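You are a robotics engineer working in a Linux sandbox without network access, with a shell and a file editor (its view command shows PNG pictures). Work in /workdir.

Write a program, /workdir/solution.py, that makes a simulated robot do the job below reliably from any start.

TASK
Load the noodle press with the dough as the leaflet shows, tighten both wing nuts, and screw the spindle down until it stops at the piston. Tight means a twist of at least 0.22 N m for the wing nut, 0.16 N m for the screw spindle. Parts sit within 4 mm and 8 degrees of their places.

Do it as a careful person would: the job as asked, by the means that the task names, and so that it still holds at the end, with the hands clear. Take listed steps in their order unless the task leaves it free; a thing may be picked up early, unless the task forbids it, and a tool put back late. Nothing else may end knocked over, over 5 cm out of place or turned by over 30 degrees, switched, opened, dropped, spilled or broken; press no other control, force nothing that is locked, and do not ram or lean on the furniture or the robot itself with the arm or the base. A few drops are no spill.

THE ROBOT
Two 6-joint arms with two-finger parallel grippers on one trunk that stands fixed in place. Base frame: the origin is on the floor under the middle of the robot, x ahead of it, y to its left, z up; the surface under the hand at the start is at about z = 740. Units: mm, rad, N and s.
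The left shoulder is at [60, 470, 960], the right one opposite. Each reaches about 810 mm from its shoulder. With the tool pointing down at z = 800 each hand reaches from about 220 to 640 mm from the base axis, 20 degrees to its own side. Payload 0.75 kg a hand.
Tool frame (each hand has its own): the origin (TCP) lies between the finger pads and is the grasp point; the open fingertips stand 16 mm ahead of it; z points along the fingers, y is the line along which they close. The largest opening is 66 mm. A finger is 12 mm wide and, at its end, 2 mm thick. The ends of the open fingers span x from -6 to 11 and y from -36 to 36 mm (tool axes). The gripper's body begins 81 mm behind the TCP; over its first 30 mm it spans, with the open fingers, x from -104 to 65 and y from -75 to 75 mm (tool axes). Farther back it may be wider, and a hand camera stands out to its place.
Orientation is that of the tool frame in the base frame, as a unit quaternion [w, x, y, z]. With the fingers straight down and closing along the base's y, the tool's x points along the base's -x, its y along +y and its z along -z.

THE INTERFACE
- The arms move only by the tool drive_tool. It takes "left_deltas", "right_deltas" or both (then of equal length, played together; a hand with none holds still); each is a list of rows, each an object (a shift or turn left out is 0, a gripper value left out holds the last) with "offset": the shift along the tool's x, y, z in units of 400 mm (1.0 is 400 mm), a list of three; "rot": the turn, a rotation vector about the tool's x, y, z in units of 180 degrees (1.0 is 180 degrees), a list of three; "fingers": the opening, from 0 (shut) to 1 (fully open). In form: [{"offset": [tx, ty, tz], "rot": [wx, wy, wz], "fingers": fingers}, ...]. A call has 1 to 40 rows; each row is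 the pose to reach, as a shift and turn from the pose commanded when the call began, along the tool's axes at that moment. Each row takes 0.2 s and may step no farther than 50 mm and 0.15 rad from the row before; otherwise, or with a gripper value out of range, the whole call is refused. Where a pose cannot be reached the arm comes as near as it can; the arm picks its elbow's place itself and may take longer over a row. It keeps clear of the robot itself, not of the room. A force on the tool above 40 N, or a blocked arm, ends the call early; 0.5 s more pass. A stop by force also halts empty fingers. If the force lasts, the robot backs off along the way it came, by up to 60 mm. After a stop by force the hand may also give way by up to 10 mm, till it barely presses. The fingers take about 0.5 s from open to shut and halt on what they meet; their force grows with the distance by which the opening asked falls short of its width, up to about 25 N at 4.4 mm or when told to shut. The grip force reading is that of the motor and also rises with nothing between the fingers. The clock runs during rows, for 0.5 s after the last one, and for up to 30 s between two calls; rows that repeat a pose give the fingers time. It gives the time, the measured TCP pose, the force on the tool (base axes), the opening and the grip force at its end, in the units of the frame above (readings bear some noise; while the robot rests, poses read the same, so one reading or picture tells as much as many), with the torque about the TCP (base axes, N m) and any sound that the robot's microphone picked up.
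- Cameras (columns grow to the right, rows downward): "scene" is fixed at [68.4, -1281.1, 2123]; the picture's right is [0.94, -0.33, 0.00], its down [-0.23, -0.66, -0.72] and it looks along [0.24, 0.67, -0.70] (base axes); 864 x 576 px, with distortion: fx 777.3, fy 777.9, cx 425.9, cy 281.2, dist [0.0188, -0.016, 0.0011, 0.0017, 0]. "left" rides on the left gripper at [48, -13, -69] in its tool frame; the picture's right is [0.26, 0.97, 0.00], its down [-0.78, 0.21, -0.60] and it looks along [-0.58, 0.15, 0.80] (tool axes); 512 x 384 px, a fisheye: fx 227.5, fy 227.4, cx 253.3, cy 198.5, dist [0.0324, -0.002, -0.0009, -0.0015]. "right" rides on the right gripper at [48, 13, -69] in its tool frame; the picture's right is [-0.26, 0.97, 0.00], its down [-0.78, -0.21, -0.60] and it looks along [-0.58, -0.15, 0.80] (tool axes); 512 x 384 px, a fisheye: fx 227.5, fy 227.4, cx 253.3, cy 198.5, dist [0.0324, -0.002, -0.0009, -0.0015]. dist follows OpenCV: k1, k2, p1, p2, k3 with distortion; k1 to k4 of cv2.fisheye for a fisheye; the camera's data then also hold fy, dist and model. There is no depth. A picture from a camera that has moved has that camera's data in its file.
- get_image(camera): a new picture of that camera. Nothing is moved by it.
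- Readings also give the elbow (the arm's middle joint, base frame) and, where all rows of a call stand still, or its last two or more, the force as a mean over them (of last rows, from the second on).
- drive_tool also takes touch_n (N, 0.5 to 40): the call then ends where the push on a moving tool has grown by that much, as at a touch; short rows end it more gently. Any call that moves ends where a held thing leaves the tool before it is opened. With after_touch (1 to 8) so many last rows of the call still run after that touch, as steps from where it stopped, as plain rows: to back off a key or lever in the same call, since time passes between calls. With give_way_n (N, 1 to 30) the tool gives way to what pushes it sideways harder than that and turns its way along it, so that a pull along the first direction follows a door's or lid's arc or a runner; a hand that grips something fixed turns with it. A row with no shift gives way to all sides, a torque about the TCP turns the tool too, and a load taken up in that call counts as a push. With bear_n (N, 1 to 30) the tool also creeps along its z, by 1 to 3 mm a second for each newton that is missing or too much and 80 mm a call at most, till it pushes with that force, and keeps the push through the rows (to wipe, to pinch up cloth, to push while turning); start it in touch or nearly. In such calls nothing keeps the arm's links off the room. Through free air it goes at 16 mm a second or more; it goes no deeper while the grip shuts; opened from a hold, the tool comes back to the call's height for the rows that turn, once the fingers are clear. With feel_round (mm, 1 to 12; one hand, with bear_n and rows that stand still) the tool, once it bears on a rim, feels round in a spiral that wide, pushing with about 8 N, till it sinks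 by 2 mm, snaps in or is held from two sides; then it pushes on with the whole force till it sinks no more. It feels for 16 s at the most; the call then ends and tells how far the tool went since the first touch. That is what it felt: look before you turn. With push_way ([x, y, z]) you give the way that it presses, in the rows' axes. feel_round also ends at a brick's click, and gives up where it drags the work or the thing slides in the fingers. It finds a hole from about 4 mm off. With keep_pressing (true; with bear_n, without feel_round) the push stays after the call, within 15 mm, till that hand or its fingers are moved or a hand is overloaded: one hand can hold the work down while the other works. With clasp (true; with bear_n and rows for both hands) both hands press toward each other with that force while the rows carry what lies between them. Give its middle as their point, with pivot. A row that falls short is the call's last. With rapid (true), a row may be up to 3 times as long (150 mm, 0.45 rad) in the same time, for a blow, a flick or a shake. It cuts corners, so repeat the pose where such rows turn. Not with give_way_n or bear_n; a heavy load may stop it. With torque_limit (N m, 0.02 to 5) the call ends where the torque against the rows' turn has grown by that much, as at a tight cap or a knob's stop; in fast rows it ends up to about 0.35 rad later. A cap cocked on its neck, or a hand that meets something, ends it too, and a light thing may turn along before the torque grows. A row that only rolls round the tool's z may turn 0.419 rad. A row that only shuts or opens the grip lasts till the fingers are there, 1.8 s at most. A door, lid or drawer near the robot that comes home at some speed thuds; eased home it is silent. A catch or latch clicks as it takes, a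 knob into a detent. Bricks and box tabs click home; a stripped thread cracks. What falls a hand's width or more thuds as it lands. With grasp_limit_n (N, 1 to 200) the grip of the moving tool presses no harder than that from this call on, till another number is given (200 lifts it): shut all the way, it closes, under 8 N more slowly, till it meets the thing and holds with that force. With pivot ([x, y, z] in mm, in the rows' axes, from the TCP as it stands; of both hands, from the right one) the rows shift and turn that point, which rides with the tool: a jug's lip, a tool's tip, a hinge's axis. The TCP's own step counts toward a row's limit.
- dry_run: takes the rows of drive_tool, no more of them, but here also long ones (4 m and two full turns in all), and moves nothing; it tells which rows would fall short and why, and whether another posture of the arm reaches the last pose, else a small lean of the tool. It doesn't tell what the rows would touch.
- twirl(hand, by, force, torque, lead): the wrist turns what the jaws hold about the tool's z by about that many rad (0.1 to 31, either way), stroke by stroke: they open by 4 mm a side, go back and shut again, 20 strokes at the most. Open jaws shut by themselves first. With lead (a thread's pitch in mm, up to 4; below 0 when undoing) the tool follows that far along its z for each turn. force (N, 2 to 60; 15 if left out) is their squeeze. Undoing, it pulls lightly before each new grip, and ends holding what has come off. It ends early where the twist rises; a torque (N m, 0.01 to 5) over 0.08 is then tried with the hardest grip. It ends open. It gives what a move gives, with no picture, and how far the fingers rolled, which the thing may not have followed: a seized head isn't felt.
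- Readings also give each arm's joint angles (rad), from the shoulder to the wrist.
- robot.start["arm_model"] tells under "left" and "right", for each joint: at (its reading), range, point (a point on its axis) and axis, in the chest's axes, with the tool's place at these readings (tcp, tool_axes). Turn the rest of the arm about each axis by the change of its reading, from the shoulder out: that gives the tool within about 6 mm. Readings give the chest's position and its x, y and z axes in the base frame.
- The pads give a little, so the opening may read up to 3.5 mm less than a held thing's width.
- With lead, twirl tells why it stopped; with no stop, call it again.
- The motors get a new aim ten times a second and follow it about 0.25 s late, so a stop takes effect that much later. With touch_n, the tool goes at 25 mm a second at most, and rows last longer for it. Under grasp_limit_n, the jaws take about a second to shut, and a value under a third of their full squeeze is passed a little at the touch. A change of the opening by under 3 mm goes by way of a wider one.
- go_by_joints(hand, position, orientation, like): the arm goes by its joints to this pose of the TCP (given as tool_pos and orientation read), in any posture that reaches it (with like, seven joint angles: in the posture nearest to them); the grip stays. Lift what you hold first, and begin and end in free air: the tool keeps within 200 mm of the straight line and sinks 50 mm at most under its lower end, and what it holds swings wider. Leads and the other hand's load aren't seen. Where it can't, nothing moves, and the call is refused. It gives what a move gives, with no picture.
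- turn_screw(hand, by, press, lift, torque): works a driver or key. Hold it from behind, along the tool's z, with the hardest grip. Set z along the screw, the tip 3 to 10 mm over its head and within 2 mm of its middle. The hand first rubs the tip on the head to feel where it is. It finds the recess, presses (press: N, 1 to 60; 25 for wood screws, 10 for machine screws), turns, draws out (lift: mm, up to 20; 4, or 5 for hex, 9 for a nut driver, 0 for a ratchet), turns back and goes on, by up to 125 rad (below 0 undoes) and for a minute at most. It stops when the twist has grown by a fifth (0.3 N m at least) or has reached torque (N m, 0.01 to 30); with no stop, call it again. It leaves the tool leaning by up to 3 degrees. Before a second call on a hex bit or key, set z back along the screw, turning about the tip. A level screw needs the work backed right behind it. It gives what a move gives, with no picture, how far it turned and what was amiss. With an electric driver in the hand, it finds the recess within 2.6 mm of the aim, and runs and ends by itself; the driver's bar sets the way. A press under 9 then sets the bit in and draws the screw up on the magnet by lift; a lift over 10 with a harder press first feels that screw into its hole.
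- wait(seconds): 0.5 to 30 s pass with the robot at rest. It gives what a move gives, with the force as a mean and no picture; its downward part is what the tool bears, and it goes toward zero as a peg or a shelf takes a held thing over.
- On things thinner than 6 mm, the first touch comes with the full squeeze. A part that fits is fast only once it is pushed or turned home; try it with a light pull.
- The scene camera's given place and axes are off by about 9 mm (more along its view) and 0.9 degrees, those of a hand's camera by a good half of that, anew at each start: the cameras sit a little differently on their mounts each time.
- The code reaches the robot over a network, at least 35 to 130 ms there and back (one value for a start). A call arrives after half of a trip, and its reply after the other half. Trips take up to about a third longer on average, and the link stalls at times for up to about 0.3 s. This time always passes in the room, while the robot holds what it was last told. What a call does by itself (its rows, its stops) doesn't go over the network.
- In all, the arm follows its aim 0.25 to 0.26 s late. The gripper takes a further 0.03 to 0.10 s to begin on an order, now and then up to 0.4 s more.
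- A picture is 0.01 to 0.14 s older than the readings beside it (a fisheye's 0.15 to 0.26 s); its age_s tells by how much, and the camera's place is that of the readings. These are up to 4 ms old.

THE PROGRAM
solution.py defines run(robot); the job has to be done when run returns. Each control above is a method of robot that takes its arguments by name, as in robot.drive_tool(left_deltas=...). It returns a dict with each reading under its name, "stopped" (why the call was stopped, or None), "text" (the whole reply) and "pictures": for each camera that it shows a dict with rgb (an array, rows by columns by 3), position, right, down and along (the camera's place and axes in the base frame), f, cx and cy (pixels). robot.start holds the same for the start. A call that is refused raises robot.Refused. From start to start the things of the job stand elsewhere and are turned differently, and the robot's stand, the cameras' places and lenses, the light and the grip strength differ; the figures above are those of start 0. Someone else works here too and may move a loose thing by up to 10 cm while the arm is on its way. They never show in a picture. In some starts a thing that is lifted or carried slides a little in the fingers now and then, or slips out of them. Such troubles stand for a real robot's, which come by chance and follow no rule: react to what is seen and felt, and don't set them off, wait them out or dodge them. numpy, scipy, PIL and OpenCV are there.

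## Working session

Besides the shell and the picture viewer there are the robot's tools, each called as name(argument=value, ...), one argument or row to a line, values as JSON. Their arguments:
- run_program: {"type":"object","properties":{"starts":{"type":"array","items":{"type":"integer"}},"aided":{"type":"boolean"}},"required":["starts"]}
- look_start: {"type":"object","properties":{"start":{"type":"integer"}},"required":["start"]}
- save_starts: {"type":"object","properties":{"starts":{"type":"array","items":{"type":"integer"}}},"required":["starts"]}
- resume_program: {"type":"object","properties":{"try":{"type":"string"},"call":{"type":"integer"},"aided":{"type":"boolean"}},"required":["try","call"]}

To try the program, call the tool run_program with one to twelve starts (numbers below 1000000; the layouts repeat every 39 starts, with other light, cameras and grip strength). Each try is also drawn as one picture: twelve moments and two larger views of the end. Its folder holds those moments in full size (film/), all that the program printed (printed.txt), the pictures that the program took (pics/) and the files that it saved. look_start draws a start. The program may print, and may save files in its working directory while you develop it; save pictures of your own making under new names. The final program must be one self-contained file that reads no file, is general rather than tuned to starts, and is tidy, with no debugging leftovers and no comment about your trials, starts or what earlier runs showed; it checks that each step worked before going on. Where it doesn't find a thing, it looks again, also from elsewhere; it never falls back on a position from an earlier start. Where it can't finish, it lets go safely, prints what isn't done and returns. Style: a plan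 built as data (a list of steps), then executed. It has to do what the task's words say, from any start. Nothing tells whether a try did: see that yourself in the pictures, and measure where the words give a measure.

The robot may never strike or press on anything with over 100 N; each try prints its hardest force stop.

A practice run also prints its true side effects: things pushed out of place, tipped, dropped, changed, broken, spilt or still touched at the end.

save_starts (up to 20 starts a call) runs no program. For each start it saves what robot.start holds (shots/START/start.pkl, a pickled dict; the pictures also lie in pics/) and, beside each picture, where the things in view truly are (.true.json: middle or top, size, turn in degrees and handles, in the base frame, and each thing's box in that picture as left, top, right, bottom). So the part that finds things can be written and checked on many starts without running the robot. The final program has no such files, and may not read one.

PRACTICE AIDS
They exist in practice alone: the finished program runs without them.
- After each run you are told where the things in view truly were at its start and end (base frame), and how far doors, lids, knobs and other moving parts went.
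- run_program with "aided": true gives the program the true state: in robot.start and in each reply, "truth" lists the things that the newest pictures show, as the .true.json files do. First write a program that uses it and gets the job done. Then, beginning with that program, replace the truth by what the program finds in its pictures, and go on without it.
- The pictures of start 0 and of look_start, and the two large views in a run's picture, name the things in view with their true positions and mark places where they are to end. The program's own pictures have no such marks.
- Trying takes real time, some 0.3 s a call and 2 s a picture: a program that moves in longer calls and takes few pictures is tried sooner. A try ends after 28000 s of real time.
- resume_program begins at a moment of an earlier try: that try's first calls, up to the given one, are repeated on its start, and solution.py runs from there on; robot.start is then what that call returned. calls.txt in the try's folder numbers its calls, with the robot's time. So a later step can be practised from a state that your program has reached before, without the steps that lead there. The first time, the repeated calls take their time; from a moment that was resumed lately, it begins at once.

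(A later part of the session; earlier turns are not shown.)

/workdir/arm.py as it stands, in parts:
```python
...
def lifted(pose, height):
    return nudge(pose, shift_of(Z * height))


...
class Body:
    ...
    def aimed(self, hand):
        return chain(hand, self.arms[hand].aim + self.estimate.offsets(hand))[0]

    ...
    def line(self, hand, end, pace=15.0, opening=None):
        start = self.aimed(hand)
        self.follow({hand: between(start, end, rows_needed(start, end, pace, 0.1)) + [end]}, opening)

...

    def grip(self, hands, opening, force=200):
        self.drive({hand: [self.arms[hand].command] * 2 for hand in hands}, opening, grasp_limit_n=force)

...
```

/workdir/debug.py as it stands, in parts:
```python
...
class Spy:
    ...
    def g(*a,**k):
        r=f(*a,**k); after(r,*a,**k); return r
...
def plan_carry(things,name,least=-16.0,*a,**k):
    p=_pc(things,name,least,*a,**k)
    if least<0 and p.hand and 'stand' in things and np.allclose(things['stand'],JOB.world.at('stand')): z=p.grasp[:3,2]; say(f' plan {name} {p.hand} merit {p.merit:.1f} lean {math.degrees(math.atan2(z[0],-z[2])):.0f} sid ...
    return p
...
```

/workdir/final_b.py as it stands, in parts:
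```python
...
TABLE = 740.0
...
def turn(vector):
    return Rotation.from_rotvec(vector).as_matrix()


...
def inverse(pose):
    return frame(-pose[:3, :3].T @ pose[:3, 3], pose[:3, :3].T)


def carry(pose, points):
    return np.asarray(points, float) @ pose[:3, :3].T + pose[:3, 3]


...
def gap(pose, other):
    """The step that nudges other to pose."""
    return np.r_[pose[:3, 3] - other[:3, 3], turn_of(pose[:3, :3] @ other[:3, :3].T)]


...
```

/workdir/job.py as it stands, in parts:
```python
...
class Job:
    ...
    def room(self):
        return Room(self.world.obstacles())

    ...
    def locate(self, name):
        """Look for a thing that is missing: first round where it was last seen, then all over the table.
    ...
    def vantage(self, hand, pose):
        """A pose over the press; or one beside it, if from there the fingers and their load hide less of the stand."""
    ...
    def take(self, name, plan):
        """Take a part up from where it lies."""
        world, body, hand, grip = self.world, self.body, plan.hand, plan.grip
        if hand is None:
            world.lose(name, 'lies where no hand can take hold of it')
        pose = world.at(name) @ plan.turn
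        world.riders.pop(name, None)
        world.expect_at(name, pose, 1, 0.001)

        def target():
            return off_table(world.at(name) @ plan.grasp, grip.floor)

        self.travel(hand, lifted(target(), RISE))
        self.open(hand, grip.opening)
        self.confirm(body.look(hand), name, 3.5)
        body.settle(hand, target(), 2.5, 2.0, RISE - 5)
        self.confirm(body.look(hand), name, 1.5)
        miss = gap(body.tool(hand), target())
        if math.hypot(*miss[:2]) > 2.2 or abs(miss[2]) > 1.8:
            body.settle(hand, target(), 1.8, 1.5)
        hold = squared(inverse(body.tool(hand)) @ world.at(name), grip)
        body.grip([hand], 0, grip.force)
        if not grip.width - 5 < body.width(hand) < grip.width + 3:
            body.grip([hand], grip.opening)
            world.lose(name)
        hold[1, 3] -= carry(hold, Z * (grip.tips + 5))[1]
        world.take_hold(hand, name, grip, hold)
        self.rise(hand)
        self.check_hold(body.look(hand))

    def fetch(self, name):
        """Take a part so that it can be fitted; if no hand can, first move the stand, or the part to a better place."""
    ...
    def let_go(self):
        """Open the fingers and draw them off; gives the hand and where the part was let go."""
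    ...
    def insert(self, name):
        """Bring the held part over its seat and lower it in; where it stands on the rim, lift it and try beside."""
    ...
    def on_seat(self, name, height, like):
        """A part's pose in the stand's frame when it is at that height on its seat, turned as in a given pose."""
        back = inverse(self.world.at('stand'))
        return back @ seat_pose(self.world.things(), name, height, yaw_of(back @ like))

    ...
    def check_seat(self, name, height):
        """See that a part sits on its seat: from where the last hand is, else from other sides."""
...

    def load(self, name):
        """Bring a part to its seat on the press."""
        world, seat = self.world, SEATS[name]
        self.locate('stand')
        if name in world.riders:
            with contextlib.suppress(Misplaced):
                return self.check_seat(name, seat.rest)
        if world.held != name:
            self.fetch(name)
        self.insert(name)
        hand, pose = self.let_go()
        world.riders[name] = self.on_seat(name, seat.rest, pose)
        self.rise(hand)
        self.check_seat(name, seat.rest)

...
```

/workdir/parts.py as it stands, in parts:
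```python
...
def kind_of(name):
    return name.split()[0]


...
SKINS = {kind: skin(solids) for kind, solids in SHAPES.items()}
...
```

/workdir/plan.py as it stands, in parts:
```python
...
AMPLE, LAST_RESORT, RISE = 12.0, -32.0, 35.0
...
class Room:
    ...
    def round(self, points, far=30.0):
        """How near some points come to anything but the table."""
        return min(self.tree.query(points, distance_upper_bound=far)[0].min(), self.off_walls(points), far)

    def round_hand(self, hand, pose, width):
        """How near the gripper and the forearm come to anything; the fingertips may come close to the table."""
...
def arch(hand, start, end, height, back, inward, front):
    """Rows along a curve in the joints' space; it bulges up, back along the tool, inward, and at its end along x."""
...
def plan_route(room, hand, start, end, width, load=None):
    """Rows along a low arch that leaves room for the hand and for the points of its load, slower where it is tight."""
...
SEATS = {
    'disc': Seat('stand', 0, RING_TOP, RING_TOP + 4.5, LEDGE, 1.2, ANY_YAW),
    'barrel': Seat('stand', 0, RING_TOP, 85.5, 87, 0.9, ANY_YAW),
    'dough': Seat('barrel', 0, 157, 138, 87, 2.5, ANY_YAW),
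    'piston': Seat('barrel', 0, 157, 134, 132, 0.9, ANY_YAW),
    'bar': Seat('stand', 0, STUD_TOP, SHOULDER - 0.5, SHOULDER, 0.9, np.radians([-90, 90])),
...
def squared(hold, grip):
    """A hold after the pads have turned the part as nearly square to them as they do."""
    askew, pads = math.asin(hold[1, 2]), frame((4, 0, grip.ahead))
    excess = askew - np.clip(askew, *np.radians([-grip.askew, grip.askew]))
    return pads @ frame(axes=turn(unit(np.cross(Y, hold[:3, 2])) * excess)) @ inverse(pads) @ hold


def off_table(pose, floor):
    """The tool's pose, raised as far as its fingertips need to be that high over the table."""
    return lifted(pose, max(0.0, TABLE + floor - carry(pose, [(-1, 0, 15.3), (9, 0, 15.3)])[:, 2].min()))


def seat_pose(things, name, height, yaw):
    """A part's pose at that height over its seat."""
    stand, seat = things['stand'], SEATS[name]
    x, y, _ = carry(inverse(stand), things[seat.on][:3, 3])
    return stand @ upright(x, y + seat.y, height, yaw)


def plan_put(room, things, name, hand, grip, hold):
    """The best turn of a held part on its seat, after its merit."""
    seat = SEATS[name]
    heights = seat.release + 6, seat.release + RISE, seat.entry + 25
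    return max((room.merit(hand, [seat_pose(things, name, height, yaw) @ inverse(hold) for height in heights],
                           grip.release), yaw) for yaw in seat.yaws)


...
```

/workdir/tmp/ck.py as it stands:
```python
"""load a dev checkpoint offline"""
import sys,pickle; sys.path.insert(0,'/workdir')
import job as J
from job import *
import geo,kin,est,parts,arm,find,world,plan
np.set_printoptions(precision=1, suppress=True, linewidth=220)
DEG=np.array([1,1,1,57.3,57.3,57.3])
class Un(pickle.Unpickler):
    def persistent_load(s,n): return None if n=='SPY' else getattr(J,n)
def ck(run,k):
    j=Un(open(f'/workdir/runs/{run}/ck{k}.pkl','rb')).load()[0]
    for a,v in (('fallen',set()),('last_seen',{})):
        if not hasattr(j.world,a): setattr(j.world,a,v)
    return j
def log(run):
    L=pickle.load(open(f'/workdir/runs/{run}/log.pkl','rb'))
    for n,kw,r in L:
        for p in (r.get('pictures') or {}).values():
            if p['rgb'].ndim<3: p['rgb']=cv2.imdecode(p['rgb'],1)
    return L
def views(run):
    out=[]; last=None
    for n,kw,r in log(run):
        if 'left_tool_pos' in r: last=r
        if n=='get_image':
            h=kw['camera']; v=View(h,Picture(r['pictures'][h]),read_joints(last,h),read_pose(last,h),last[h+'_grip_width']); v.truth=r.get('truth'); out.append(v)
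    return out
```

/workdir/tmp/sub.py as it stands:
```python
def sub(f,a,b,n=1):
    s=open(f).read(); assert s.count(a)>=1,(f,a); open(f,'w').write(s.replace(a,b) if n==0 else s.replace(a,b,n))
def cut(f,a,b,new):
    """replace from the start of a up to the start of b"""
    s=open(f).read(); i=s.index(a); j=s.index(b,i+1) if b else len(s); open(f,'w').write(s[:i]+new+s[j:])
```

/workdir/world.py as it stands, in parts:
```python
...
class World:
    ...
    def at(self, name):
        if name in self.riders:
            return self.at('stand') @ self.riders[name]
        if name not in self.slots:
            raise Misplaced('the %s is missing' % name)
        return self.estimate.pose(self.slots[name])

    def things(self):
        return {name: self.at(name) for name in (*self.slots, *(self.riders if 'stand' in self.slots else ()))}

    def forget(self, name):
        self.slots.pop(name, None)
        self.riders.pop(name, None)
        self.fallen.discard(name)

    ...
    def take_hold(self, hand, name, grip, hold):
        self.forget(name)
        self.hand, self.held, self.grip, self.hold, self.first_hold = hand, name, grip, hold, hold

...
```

```bash
cd /workdir && python3 - <<'E'
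import sys; sys.path.insert(0,'tmp')
from sub import sub,cut
sub('arm.py','''    def grip(self, hands''','''    def touch_down(self, hand):
        """Lower the fingertips the last bit, till they are felt to rest on the table."""
        for _ in range(3):
            if self.reply[hand + '_force'][2] < 9:
                self.line(hand, lifted(self.aimed(hand), -2.5))

    def grip(self, hands''')
sub('job.py','''        hold = squared(inverse''','''        if name == 'disc' and pose[2, 3] < TABLE + 10:
            body.touch_down(hand)
        hold = squared(inverse''')
cut('job.py','''    def load(self, name):''','''        self.insert(name)
        hand, pose = self.let_go()''','''    def has_fallen_home(self, name):
        """Whether a part that was found anew lies level, and just where it belongs."""
        pose, middle = self.world.at(name), SKINS[kind_of(name)].mean(axis=0)
        seated = seat_pose(self.world.things(), name, SEATS[name].rest, 0)
        return abs(pose[2, 2]) > 0.99 and np.linalg.norm(carry(pose, middle) - carry(seated, middle)) < 4

    def load(self, name):
        """Bring a part to its seat on the press."""
        world, seat = self.world, SEATS[name]
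        self.locate('stand')
        if world.held != name:
            self.locate(name)
            if name in world.slots and self.has_fallen_home(name):
                seated = self.on_seat(name, seat.rest, world.at(name))
                world.forget(name)
                world.riders[name] = seated
            if name in world.riders:
                with contextlib.suppress(Misplaced):
                    return self.check_seat(name, seat.rest)
            self.fetch(name)
''')
E
sed -n '/def load/,/sliding the press/p' job.py
cat > tmp/r2.py <<'E'
import sys; sys.path.insert(0,'/workdir/tmp')
from ck import *
j=ck(sys.argv[1],2); name='disc'; w=j.world; T=w.things(); L=log(sys.argv[1]); j.body.reply=L[41][2] if 'left_grip_width' in L[41][2] else L[40][2]
p=plan_carry(T,name); g=p.grip; hand=p.hand
take=off_table(T[name]@p.turn@p.grasp,g.floor); w.take_hold(hand,name,g,inverse(p.grasp))
m,yaw=plan_put(j.room(),w.things(),name,hand,g,w.hold); print(m,yaw*57.3,p.yaw*57.3)
over=seat_pose(w.things(),name,SEATS[name].entry+25,yaw)@p.grasp; look=j.vantage(hand,over); print(gap(look,over)*DEG)
load=carry(w.hold,SKINS[name]); room=j.room()
for end in (over,look):
    r=plan_route(room,hand,lifted(take,RISE),end,51.6,load); print(len(r),max(q[2,3] for q in r), room.round_hand(hand,end,51.6), room.round(carry(end,load)))
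for b in ((0,0,0,0),(25,0,0,0),(50,0,0,0),(110,0,0,0),(50,0,0,130),(50,0,130,0),(25,0,0,240),(190,0,0,0)):
    P=arch(hand,lifted(take,RISE),look,*b); print(b,round(max(q[2,3] for q in P)),[round(min(room.round_hand(hand,q,51.6),room.round(carry(q,load)))) for q in P])
E
python3 tmp/r2.py 056_start413; python3 tmp/r2.py 056_start414 | head -5
```

```text
    def load(self, name):
        """Bring a part to its seat on the press."""
        world, seat = self.world, SEATS[name]
        self.locate('stand')
        if world.held != name:
            self.locate(name)
            if name in world.slots and self.has_fallen_home(name):
                seated = self.on_seat(name, seat.rest, world.at(name))
                world.forget(name)
                world.riders[name] = seated
            if name in world.riders:
                with contextlib.suppress(Misplaced):
                    return self.check_seat(name, seat.rest)
            self.fetch(name)
        self.insert(name)
        hand, pose = self.let_go()
        world.riders[name] = self.on_seat(name, seat.rest, pose)
        self.rise(hand)
        self.check_seat(name, seat.rest)

    # ------------------------------------------------------------ sliding the press
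7.017382051883909 -70.00515629749255 -70.00515629749255
[0. 0. 0. 0. 0. 0.]
21 905.28218010156 11.399999999999977 24.591320958029538
21 905.28218010156 11.399999999999977 24.591320958029538
(0, 0, 0, 0) 874 [16, 2, -2, 2, 25, 25, 25, 6, -9, -5, -5, 6, 11]
(25, 0, 0, 0) 890 [22, 12, 20, 25, 25, 25, 25, 11, -7, -5, 4, 7, 11]
(50, 0, 0, 0) 912 [23, 20, 25, 25, 25, 25, 25, 25, 5, -6, 2, 9, 10, 11]
(110, 0, 0, 0) 958 [24, 25, 25, 25, 25, 25, 25, 25, 25, 19, -2, 2, 18, 13, 11]
(50, 0, 0, 130) 910 [23, 18, 25, 25, 25, 25, 25, 25, 6, 1, -4, 13, 17, 11]
(50, 0, 130, 0) 919 [25, 25, 25, 25, 25, 25, 25, 25, 25, 5, 1, 3, 16, 11]
(25, 0, 0, 240) 892 [20, 8, 16, 24, 25, 25, 25, 24, 4, 2, 16, 17, 18, 14, 11]
(190, 0, 0, 0) 1010 [24, 25, 25, 25, 25, 25, 25, 25, 25, 25, 25, 22, 5, 9, 20, 14, 11]
6.9787853965078375 -70.00515629749255 -70.00515629749255
[0. 0. 0. 0. 0. 0.]
20 904.6443625903423 11.399999999999977 24.591320958029534
20 904.6443625903423 11.399999999999977 24.591320958029534
(0, 0, 0, 0) 874 [16, 1, -1, 4, 10, -9, -13, -6, -7, 7, 11]
```

```bash
cd /workdir && ls && cat mkd.sh && cat cfg.json && wc -l *.py && head -30 solution.py
```

```text
arm.py
bak
bak2
bak3
cfg.json
debug.py
dev.py
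drop.py
dv.py
est.py
exp.py
final_a.py
final_b.py
find.py
geo.py
job.py
kin.py
lib0.py
mk.sh
mkd.sh
mke.sh
models.py
mont.py
off.py
parts.py
pics
plan.py
proto.py
runs
scatter.py
shots
solution.py
start0
tmp
world.py
#!/bin/bash
cd /workdir; ./mk.sh geo.py kin.py est.py parts.py arm.py find.py world.py plan.py job.py "$@" && python3 -c "import ast,sys;ast.parse(open('solution.py').read())"
{"last":2,"drop":["disc"],"frac":[0.02,1.0]}
   185 arm.py
   103 debug.py
    55 dev.py
    26 drop.py
    63 dv.py
    99 est.py
    35 exp.py
  2229 final_a.py
  2229 final_b.py
   136 find.py
   444 geo.py
   598 job.py
    74 kin.py
    40 lib0.py
    65 models.py
    13 mont.py
    36 off.py
   155 parts.py
   388 plan.py
   231 proto.py
    31 scatter.py
  2376 solution.py
   217 world.py
  9828 total
"""Load a noodle press and screw it shut, with two soft arms and the cameras on their hands.

Things are found by fitting models of their shapes to the edges in the pictures. All sightings go into one estimate,
which also learns how far the arms' readings are off. PLAN, at the end, lists the steps of the job; each step checks
its own result and is tried again if that is amiss. Units are mm, rad, N and N m; poses are 4 x 4 matrices.
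"""
import contextlib
import functools
import itertools
import math
from collections import namedtuple

import cv2
import numpy as np
from scipy.linalg import block_diag
from scipy.ndimage import map_coordinates
from scipy.spatial import ConvexHull, cKDTree
from scipy.spatial.transform import Rotation

X, Y, Z = np.eye(3)
TABLE = 740.0


# ---------------------------------------------------------------- poses

def unit(v):
    v = np.asarray(v, float)
    return v / (np.linalg.norm(v, axis=-1, keepdims=True) + 1e-12)
```

```bash
cd /workdir && cat job.py
```

```text
from geo import *
from kin import *
from est import *
from parts import *
from arm import *
from find import *
from world import *
from plan import *


# ---------------------------------------------------------------- the job

# Places of the left hand for a look over the table (x, y, z, yaw, lean); the right hand mirrors them.
SURVEY = ((330, 330, 1050, 0, 0), (540, 330, 1045, 0, 0.25), (470, 130, 1045, 1.05, 0.2),
          (430, 170, 1045, -0.17, 0.2), (340, 120, 1050, -0.26, 0), (430, 90, 1050, -1.48, 0.1))
TO_FIND = ('barrel', 'dough', 'disc', 'spindle', 'block', 'bar', 'piston', 'saucer', 'leaflet', 'nut 1', 'nut 2')
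MOST_LEAD = np.array([8, 8, 0, 0, 0, 0.14])
OFFSETS = lattice((shift_of(X), 4, 33), (shift_of(Y), 4, 33))[:, :3]

# For each thread: the fingertips' height on its hub and the leeway in that, the opening and the lift between strokes,
# the part's height when it is home, and the twist that counts as tight.
Thread = namedtuple('Thread', 'pitch tips leeway opening lift end twist')
THREADS = {'nut': Thread(1.25, 200.0, 2.3, 52, 0, 195, 0.37), 'spindle': Thread(1.75, 254, 4.0, 44, 33, 177, 0.28)}
STROKE_END, WRIST_END = 1.1, 2.9


def other(hand):
    return 'left' if hand == 'right' else 'right'


def rest_pose(hand):
    return pointing((330, 380 * SIDE[hand], 1050), 0)


class Job:
    def __init__(self, robot):
        self.told = {hand: inverse(read_pose(robot.start, hand)) @ Picture(robot.start['pictures'][hand]).told
                     for hand in SIDE}
        self.estimate = Estimate(self.told)
        self.body, self.world = Body(robot, self.estimate), World(self.estimate)
        self.resting, self.tight, self.home = set(), set(), None

    # ------------------------------------------------------------ moving

    def room(self):
        return Room(self.world.obstacles())

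    def route(self, hand, end):
        world, body = self.world, self.body
        load = carry(world.hold, SKINS[kind_of(world.held)]) if world.hand == hand else None
        body.arms[hand].trim[:] = 0
        if body.arms[hand].adrift:
            body.anchor(hand)
        self.resting.discard(hand)
        body.follow({hand: plan_route(self.room(), hand, body.aimed(hand), end, body.width(hand), load) + [end]})

    def rest(self, hand):
        if hand not in self.resting:
            self.route(hand, rest_pose(hand))
            self.resting.add(hand)

    def travel(self, hand, end):
        self.rest(other(hand))
        self.route(hand, end)

    def open(self, hand, opening=OPEN):
        if abs(self.body.width(hand) - opening) > 2:
            self.body.grip([hand], opening)

    def rise(self, hand, height=RISE):
        self.body.line(hand, lifted(self.body.aimed(hand), height), 9.0)

    # ------------------------------------------------------------ looking

    def find_cameras(self):
        """See where each hand's camera sits, from the fingers wide open and half shut."""
        body = self.body
        body.grip(SIDE, 32)
        narrow = {hand: body.look(hand) for hand in SIDE}
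        body.grip(SIDE, OPEN)
        for hand in SIDE:
            wide = body.look(hand) if self.resting else body.first_views[hand]
            tool, share = find_mount([wide, narrow[hand]], inverse(self.told[hand]))
            if share < SURE:
                self.clear()
                raise Trouble('the fingers of the %s hand are not to be made out' % hand)
            self.estimate.set_mount(hand, inverse(tool))

    def views_from(self, hand, poses):
        views = []
        for pose in poses:
            self.travel(hand, pose)
            self.open(hand)
            views.append(self.body.look(hand))
        return views

    def overview(self, shift=(0, 0, 0)):
        return [view for hand, side in SIDE.items() for view in self.views_from(hand, [
            pointing(np.array([x, side * y, z]) + shift, side * yaw, lean, bearing(hand, (x, side * y)))
            for x, y, z, yaw, lean in SURVEY])]

    def find_stand(self, views):
        world, count = self.world, len(SURVEY)
        if not any(world.find('stand', [views[k]], views) for k in (count - 1, -1, 3, count + 3)):
            raise Trouble('the stand is not to be seen')
        for view in world.best_views(views, 'stand')[:9]:
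            world.sight(view, 'stand')

    def survey(self):
        """Look over the table, learn the arms' errors from the stand, and find all the things."""
        world = self.world
        self.clear()
        views = self.overview((-30, 0, 20) if world.slots else (0, 0, 0))
        self.find_stand(views)
        self.home = world.slots['stand']
        world.edge = table_edge(world.sights(views, 'stand'), world.at('stand')[0, 3] - 70)
        for name in TO_FIND:
            world.find(name, views)
        for name in SEATS:
            self.locate(name)

    def views_round(self, pose, distance):
        """Views of a place on the table from several sides, by the nearer hand."""
        place = np.r_[pose[:2, 3], TABLE]
        hand = min(SIDE, key=lambda hand: np.linalg.norm(place - shoulder(hand)))
        return self.views_from(hand, viewpoints(self.room(), hand, place, distance, 0.42))

    def locate(self, name):
        """Look for a thing that is missing: first round where it was last seen, then all over the table.

        A nut is so small that it takes a closer look to tell how it lies.
        """
        world = self.world
        if name in world.things():
            return
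        if name == 'stand':
            return self.find_stand(self.overview((-20, 0, 30)))
        for near in (True, False) if name in world.last_seen else (False,):
            views = self.views_round(world.last_seen[name], 220.0) if near else self.overview((-20, 0, 30))
            if views and world.find(name, views) and (
                    kind_of(name) != 'nut' or world.find(name, views + self.views_round(world.at(name), 70.0))):
                return
        raise Trouble('the %s is not to be seen' % name)

    def confirm(self, view, name, shift):
        """Take in where a thing on the table is now; it is lost if it isn't near its last place."""
        world, pose = self.world, self.world.at(name)
        for doubt in (shift, 3 * shift):
            world.expect_at(name, pose, doubt, doubt / (100 if name == 'stand' else 40))
            if world.sight(view, name) > SURE:
                return
        world.lose(name)

    def check_hold(self, view):
        if not self.world.sight_held(view):
            raise Trouble('the %s is not to be made out in the fingers' % self.world.held)

    def line_up(self, hand):
        view = self.body.look(hand)
        if self.world.hand == hand:
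            self.check_hold(view)
        if self.world.shown(view, 'stand') > 60:
            self.confirm(view, 'stand', 1.5)
        return view

    def vantage(self, hand, pose):
        """A pose over the press; or one beside it, if from there the fingers and their load hide less of the stand."""
        def shown(option):
            return world.shown(self.body.imagine(hand, option), 'stand')

        world, room = self.world, self.room()
        if shown(pose) > 85:
            return pose
        ways = [k * way for way in (pose[:3, 1], np.cross(pose[:3, 1], Z)) for k in (-45, 45)]
        return max([pose] + [option for option in (nudge(pose, shift_of(way + 15 * Z)) for way in ways)
                             if room.merit(hand, [option], self.body.width(hand)) > 7
                             and room.round(carry(option @ world.hold, SKINS[kind_of(world.held)])) > 12], key=shown)

    # ------------------------------------------------------------ taking and placing

    def take(self, name, plan):
        """Take a part up from where it lies."""
        world, body, hand, grip = self.world, self.body, plan.hand, plan.grip
        if hand is None:
            world.lose(name, 'lies where no hand can take hold of it')
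        pose = world.at(name) @ plan.turn
        world.riders.pop(name, None)
        world.expect_at(name, pose, 1, 0.001)

        def target():
            return off_table(world.at(name) @ plan.grasp, grip.floor)

        self.travel(hand, lifted(target(), RISE))
        self.open(hand, grip.opening)
        self.confirm(body.look(hand), name, 3.5)
        body.settle(hand, target(), 2.5, 2.0, RISE - 5)
        self.confirm(body.look(hand), name, 1.5)
        miss = gap(body.tool(hand), target())
        if math.hypot(*miss[:2]) > 2.2 or abs(miss[2]) > 1.8:
            body.settle(hand, target(), 1.8, 1.5)
        if name == 'disc' and pose[2, 3] < TABLE + 10:
            body.touch_down(hand)
        hold = squared(inverse(body.tool(hand)) @ world.at(name), grip)
        body.grip([hand], 0, grip.force)
        if not grip.width - 5 < body.width(hand) < grip.width + 3:
            body.grip([hand], grip.opening)
            world.lose(name)
        hold[1, 3] -= carry(hold, Z * (grip.tips + 5))[1]
        world.take_hold(hand, name, grip, hold)
        self.rise(hand)
        self.check_hold(body.look(hand))

    def fetch(self, name):
        """Take a part so that it can be fitted; if no hand can, first move the stand, or the part to a better place."""
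        world = self.world
        self.locate(name)
        plan = plan_carry(world.things(), name)
        at_hand = bool(plan.hand or plan_carry(world.things(), name, to_seat=False).hand)
        if not at_hand or (name == 'disc' and plan.merit < 0):
            if corners := plan_way_aside(world.things(), world.riders, world.edge, name, at_hand):
                self.slide(corners)
                plan = plan_carry(world.things(), name)
        if plan.hand is None or (kind_of(name) == 'nut' and plan.grip.crosswise):
            self.take(name, plan_carry(world.things(), name, LAST_RESORT, to_seat=False))
            self.set_down()
            plan = plan_carry(world.things(), name)
        self.take(name, plan)

    def let_go(self):
        """Open the fingers and draw them off; gives the hand and where the part was let go."""
        world, body, hand, grip = self.world, self.body, self.world.hand, self.world.grip
        pose = body.tool(hand) @ world.hold
        body.grip([hand], grip.release)
        if body.width(hand) < (grip.width + grip.release) / 2:
            body.grip([hand], 0, grip.force)
            raise Trouble('the fingers have no room to open')
        world.hand = world.held = None
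        return hand, pose

    def set_down(self, keep_off=None):
        """Stand the held part on the table: well aside of some points, or else where it can be taken to be fitted.

        Where the hold doesn't allow that, it is let go on the table aslant, to rock upright or to lie there.
        """
        world, hand, name, things = self.world, self.world.hand, self.world.held, self.world.things()
        for slant in (0, 0.3, -0.3, 0.8, -0.8, 1.57, -1.57, 2.1, -2.1):
            if places := list(itertools.islice(free_places(world.obstacles(), name, hand, world.hold, slant, world.edge,
                                                           200 if keep_off is None else 400, keep_off), 25)):
                break
        else:
            raise Trouble('there is no free place for the ' + name)
        place, tool = next((entry for entry in places if keep_off is None and SEATS[name].on in things
                            and plan_carry({**things, name: entry[0]}, name, 2.0).hand), places[0])
        pose = tool @ world.hold
        self.travel(hand, lifted(tool, RISE))
        world.sight_held(self.body.look(hand))
        self.body.settle(hand, lifted(pose, -1) @ inverse(world.hold), 6.0, 2.5, RISE - 5)
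        self.let_go()
        world.expect_at(name, place, 2, 0.05)
        self.rise(hand)
        self.confirm(self.body.look(hand), name, 2.5)

    def empty_hands(self):
        if self.world.held:
            self.set_down()

    def insert(self, name):
        """Bring the held part over its seat and lower it in; where it stands on the rim, lift it and try beside."""
        world, body, hand, seat = self.world, self.body, self.world.hand, SEATS[name]
        planned = world.hold
        merit, yaw = plan_put(self.room(), world.things(), name, hand, world.grip, planned)
        if merit < -2:
            raise Trouble('the %s is held so that it cannot be fitted' % name)

        def part(height, aside=0 * Z):
            slip = 0 if name == 'bar' else yaw_of(inverse(planned) @ world.hold)
            return nudge(seat_pose(world.things(), name, height, yaw + slip), shift_of(aside))

        def tool(height, aside=0 * Z):
            return part(height, aside) @ inverse(world.hold)

        over = tool(seat.entry + 25)
        lookout = self.vantage(hand, over)
        self.travel(hand, lookout)
        self.line_up(hand)
        if lookout is not over:
            self.travel(hand, tool(seat.entry + 25))
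        above, bias, spread = max(seat.entry, seat.release) + 9, np.zeros(3), np.linalg.norm(OFFSETS, axis=1)
        chance = np.exp(-(spread / 0.8) ** 2 / 2) + 0.04 * np.exp(-(spread / 2.5) ** 2 / 2)
        for count in range(18):
            if count % 3 == 0:
                body.alight(hand, tool(above))
                body.learn(hand, 0.5 if count == 0 else 0.2)
                self.line_up(hand)
            if seat.release > seat.entry:
                body.settle(hand, tool(seat.release), 0.7, 1.3)
                return
            aim = OFFSETS[cv2.GaussianBlur(chance.reshape(33, 33), (0, 0), 2.5).argmax()]
            body.alight(hand, tool(seat.entry - 6.5, aim + bias), 15.0)
            reached = gap(body.tool(hand) @ world.hold, part(seat.entry))[:3]
            if reached[2] < -2.5:
                self.check_hold(body.look(hand))
                pose = body.tool(hand) @ world.hold
                if gap(pose, part(seat.entry))[2] < -2.5 and tilt_of(pose) < 0.1:
                    body.line(hand, tool(seat.release, aim + bias), 5.0)
                    return
            chance *= 1 - 0.85 * (np.linalg.norm(OFFSETS - reached * [1, 1, 0], axis=1) < seat.play)
            bias += 0.4 * (aim - reached) * [1, 1, 0]
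            body.line(hand, lifted(body.aimed(hand), 15.0))
        raise Trouble('the %s does not go in' % name)

    def on_seat(self, name, height, like):
        """A part's pose in the stand's frame when it is at that height on its seat, turned as in a given pose."""
        back = inverse(self.world.at('stand'))
        return back @ seat_pose(self.world.things(), name, height, yaw_of(back @ like))

    def sits(self, name, view, height):
        """Whether a view shows a part on its seat at about that height."""
        world, seat = self.world, SEATS[name]
        spin = 0.001 if name in ROUND else 0.005 if name == 'bar' else 0.08
        if not world.sight_rider(view, name, spin):
            return False
        pose, want = world.riders[name], self.on_seat(name, height, world.at(name))
        miss, blur = gap(pose, want), 2 if seat.on == 'barrel' else 1
        lean = 0.25 if kind_of(name) in THREADS else 0.1 * blur
        if math.hypot(*miss[:2]) > seat.play + 2 * blur or abs(miss[2]) > 3.5 * blur or tilt_of(pose) > lean:
            return False
        if kind_of(name) not in THREADS:
            world.riders[name] = nudge(want, shift_of(np.clip(miss[:3], -seat.play, seat.play) * [1, 1, 0]))
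        return True

    def check_seat(self, name, height):
        """See that a part sits on its seat: from where the last hand is, else from other sides."""
        world, expected = self.world, self.world.riders[name]
        hand = 'right' if 'left' in self.resting else 'left'
        for pose in [None] + viewpoints(self.room(), hand, world.at(name)[:3, 3], 110.0, 0.2):
            if pose is not None:
                self.travel(hand, pose)
                self.open(hand)
            world.riders[name] = expected
            if self.sits(name, self.line_up(hand), height):
                return
        if world.riders[name] is expected:
            world.lose(name)
        raise Misplaced('the %s does not sit right' % name)

    def has_fallen_home(self, name):
        """Whether a part that was found anew lies level, and just where it belongs."""
        pose, middle = self.world.at(name), SKINS[kind_of(name)].mean(axis=0)
        seated = seat_pose(self.world.things(), name, SEATS[name].rest, 0)
        return abs(pose[2, 2]) > 0.99 and np.linalg.norm(carry(pose, middle) - carry(seated, middle)) < 4

    def load(self, name):
        """Bring a part to its seat on the press."""
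        world, seat = self.world, SEATS[name]
        self.locate('stand')
        if world.held != name:
            self.locate(name)
            if name in world.slots and self.has_fallen_home(name):
                seated = self.on_seat(name, seat.rest, world.at(name))
                world.forget(name)
                world.riders[name] = seated
            if name in world.riders:
                with contextlib.suppress(Misplaced):
                    return self.check_seat(name, seat.rest)
            self.fetch(name)
        self.insert(name)
        hand, pose = self.let_go()
        world.riders[name] = self.on_seat(name, seat.rest, pose)
        self.rise(hand)
        self.check_seat(name, seat.rest)

    # ------------------------------------------------------------ sliding the press

    def slide(self, corners):
        """Take the stand by both posts and slide it along a way, bearing most of its weight."""
        world, body = self.world, self.body
        grasps = plan_holds(world.things(), world.riders, corners)
        if grasps is None:
            raise Trouble('there is no room to take hold of the stand')
        for hand in SIDE:
            self.rest(hand)
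            self.open(hand, POST_OPENING)
        for hand in SIDE:
            self.route(hand, world.at('stand') @ grasps[hand] @ frame(-Z * BACK_OFF))
            self.line_up(hand)
            body.line(hand, world.at('stand') @ grasps[hand], 9.0)
        corners = [world.at('stand'), *corners[1:]]
        body.grip(SIDE, 0)
        posts = {hand: carry(inverse(body.tool(hand)) @ corners[0], (0, side * STUD_SPACING, 135))
                 for hand, side in SIDE.items()}

        def felt():
            left, right = (carry(body.tool(hand), posts[hand]) for hand in SIDE)
            return upright(*(left + right)[:2] / 2, TABLE, math.atan2(right[0] - left[0], left[1] - right[1]))

        def pull(poses):
            body.follow({hand: [pose @ grasps[hand] for pose in poses + poses[-1:]] for hand in SIDE})

        try:
            if not all(9 < body.width(hand) < 17 for hand in SIDE):
                raise Trouble('the fingers have missed a post')
            borne, lead = [lifted(pose, 6) for pose in corners], np.zeros(6)
            pull(slide_path(corners[:1] + borne[:1], 3.0) + slide_path(borne))
            for _ in range(4):
                miss = gap(felt(), corners[-1])
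                if (math.hypot(*miss[:2]) < 2.5 and abs(miss[5]) < 0.035) or max(map(body.force, SIDE)) > 19:
                    break
                lead = np.clip(lead - np.clip(0.8 * miss, -MOST_LEAD / 2, MOST_LEAD / 2), -MOST_LEAD, MOST_LEAD)
                pull([nudge(borne[-1], lead)] * 2)
            pull([lifted(nudge(corners[-1], lead * height / 6), height) for height in (4, 2, 0)])
        finally:
            world.expect_at('stand', felt(), 3, 0.04)
            body.grip(SIDE, POST_OPENING)
            body.follow({hand: between(body.aimed(hand), body.aimed(hand) @ frame(-Z * BACK_OFF), 5) for hand in SIDE})
        for hand in SIDE:
            self.confirm(body.look(hand), 'stand', 3.0)

    def draw_near(self):
        """Slide the press to where the right hand can stand upright over the screws."""
        world = self.world
        self.empty_hands()
        for name in ('stand', *SMALL_PARTS, 'spindle'):
            self.locate(name)
        if in_screwing_reach(world.at('stand'), 4.0):
            return
        corners, blockers = plan_work_spot(world.things(), world.riders, world.edge)
        if corners is None:
            raise Trouble('there is no free place for the press within reach')
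        for name in blockers:
            self.take(name, plan_carry(world.things(), name, LAST_RESORT, ['right'], to_seat=False))
            self.set_down(swept(corners))
        self.slide(corners)
        if not in_screwing_reach(world.at('stand'), 4.0):
            raise Trouble('the press is not yet within reach')

    def push_home(self):
        """Slide the press back to where it stood."""
        world = self.world
        if self.home is None:
            return
        self.empty_hands()
        self.locate('stand')
        for slack in (4, 6, 15):
            home, things = self.estimate.pose(self.home), world.things()
            miss = gap(things['stand'], home)
            if math.hypot(*miss[:2]) < slack and abs(miss[5]) < slack / 60:
                return
            others = [name for name in world.slots if name != 'stand']
            ways = ways_between(things['stand'], home)
            self.slide(min(ways, key=lambda corners: len(in_the_way(things, others, corners))))

    # ------------------------------------------------------------ screwing

    def wrist(self):
        return read_joints(self.body.reply, 'right')[5]

    def twist(self):
        return self.body.reply['right_wrist_torque'][2]

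    def tighten(self, thread, idle):
        """Turn on in small steps with the hardest grip; gives whether the twist has become enough."""
        body = self.body
        body.grip(['right'], 0)
        while self.wrist() < WRIST_END:
            short = idle + thread.twist - self.twist()
            if short < 0:
                body.roll('right', -0.02)
                return True
            body.roll('right', float(np.clip(short / 2, 0.03, 0.12)))
        return False

    def screw_grasp(self, name, leaning=False):
        """The right hand's pose on the hub of a part, upright on its thread or leaning as seen, to begin a stroke."""
        part, tips = self.world.at(name), TABLE + THREADS[kind_of(name)].tips
        axis = part if leaning else seat_pose(self.world.things(), name, 0, 0)
        x, y, _ = carry(axis, Z * (tips + 8 - axis[2, 3]))
        poses = [upright(x, y, tips, yaw_of(part) + half) @ pinch(0, 0, 0, pad=0.5) for half in (0, math.pi)]
        best_start = STROKE_END - 0.75 * math.pi + self.estimate.offsets('right')[5]
        return min(poses, key=lambda pose: abs(joints_for('right', pose)[5] - best_start))

    def stroke(self, name, idles):
        """Grip a part's hub and turn it to the end of a stroke, or till it is tight; gives whether it is."""
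        world, body, thread, first = self.world, self.body, THREADS[kind_of(name)], len(idles) == 1
        grasp = self.screw_grasp(name, first)
        miss = gap(body.tool('right'), grasp)
        if math.hypot(*miss[:2]) > 1.7 or abs(miss[2]) > thread.leeway or abs(miss[5]) > 0.25:
            body.settle('right', grasp, 1.2, 0.7 * thread.leeway, max(miss[2] - 4, 10))
        body.grip(['right'], 0, 15)
        if not 13 < body.width('right') < 22:
            raise Trouble('the fingers have missed the ' + name)
        if np.linalg.norm(gap(grasp, self.screw_grasp(name))[:2]) > 1.5:
            body.line('right', self.screw_grasp(name))
        start, before, tight = self.wrist(), world.at(name), False
        if body.roll('right', STROKE_END - start, torque_limit=0.12):
            tight = self.tighten(thread, np.median(idles))
        else:
            idles.append(self.twist())
        turned = self.wrist() - start
        height = before[2, 3] - TABLE - thread.pitch * turned / (2 * math.pi)
        world.riders[name] = self.on_seat(name, height, nudge(before, spin_of(-turned * Z)))
        body.grip(['right'], thread.opening)
        return tight

    def screw(self, name):
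        """Turn a part down its thread in half turns until it is tight."""
        world, body, hand, thread, idles = self.world, self.body, 'right', THREADS[kind_of(name)], [0.1]
        self.locate('stand')
        if name not in world.riders:
            self.load(name)
        elif name in self.tight:
            with contextlib.suppress(Misplaced):
                return self.check_seat(name, thread.end)
        self.travel(hand, lifted(self.screw_grasp(name), 35))
        self.open(hand, thread.opening)
        for count in range(26):
            if (count == 0 or count % 3 == 1) and not world.sight_rider(self.line_up(hand), name, 0.08):
                world.lose(name)
            if self.stroke(name, idles):
                self.tight.add(name)
                self.rise(hand)
                return self.check_seat(name, thread.end)
            if thread.lift or gap(body.tool(hand), self.screw_grasp(name))[2] < -thread.leeway:
                self.rise(hand, max(thread.lift, 10))
            body.roll(hand, joints_for(hand, self.screw_grasp(name))[5] - joints_for(hand, body.aimed(hand))[5])
        raise Trouble('the %s does not become tight' % name)

    # ------------------------------------------------------------ ending and mending

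    def clear(self):
        for hand in SIDE:
            self.rest(hand)

    def recover(self, trouble):
        """Take the hands off the work after a step has gone wrong, and note what has been let fall."""
        world, body = self.world, self.body
        if world.held and (isinstance(trouble, Slipped) or body.width(world.hand) < world.grip.width - 7):
            name, pose = world.held, body.tool(world.hand) @ world.hold
            world.last_seen[name], world.hand, world.held = upright(*pose[:2, 3], TABLE, yaw_of(pose)), None, None
            with contextlib.suppress(KeyError, Misplaced):
                seated = self.on_seat(name, SEATS[name].rest, pose)
                if np.linalg.norm(gap(world.at('stand') @ seated, pose)[:2]) < 10:
                    world.riders[name] = seated
        for hand in SIDE.keys() - self.resting:
            if world.hand != hand and (body.reply[hand + '_finger_force'] > 5 or body.width(hand) < 25):
                body.grip([hand], min(max(body.width(hand) + 12, 34), OPEN))
            higher = lifted(body.aimed(hand), 25.0)
            if higher[2, 3] < 1035 and stretch(hand, higher) < 601:
                body.line(hand, higher, 9.0)

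    def attempt(self, words, action, *arguments):
        """Do a step, with several tries; gives whether it is done."""
        trouble = None
        for count in range(9):
            try:
                if trouble:
                    self.recover(trouble)
                    if count > 1:
                        self.empty_hands()
                action(self, *arguments)
                return True
            except Exception as new:
                trouble = new
                print('While trying to %s: %s.' % (words, trouble))
        return False


PLAN = [
    ('find where the cameras sit on the hands', Job.find_cameras),
    ('find the press and its parts', Job.survey),
    ('lay the disc in the ring', Job.load, 'disc'),
    ('stand the barrel on the disc', Job.load, 'barrel'),
    ('put the dough into the barrel', Job.load, 'dough'),
    ('set the piston on the dough', Job.load, 'piston'),
    ('slide the press within reach for screwing', Job.draw_near),
    ('lay the bridge bar on the posts', Job.load, 'bar'),
    ('set the first wing nut on its stud', Job.load, 'nut 1'),
    ('tighten the first wing nut', Job.screw, 'nut 1'),
    ('set the second wing nut on its stud', Job.load, 'nut 2'),
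    ('tighten the second wing nut', Job.screw, 'nut 2'),
    ('set the spindle into the bar', Job.load, 'spindle'),
    ('screw the spindle down to the piston', Job.screw, 'spindle'),
]
ENDING = [
    ('slide the press back to its place', Job.push_home),
    ('take the hands clear', Job.clear),
]


def run(robot):
    """Work through the plan as far as it goes, and through the ending in any case."""
    job = Job(robot)
    undone = list(itertools.dropwhile(lambda step: job.attempt(*step), PLAN))
    undone += [step for step in ENDING if not job.attempt(*step)]
    if undone:
        print('Not done: %s.' % '; '.join(words for words, *_ in undone))
    else:
        print('The press is loaded, and the wing nuts and the spindle are tight.')
```

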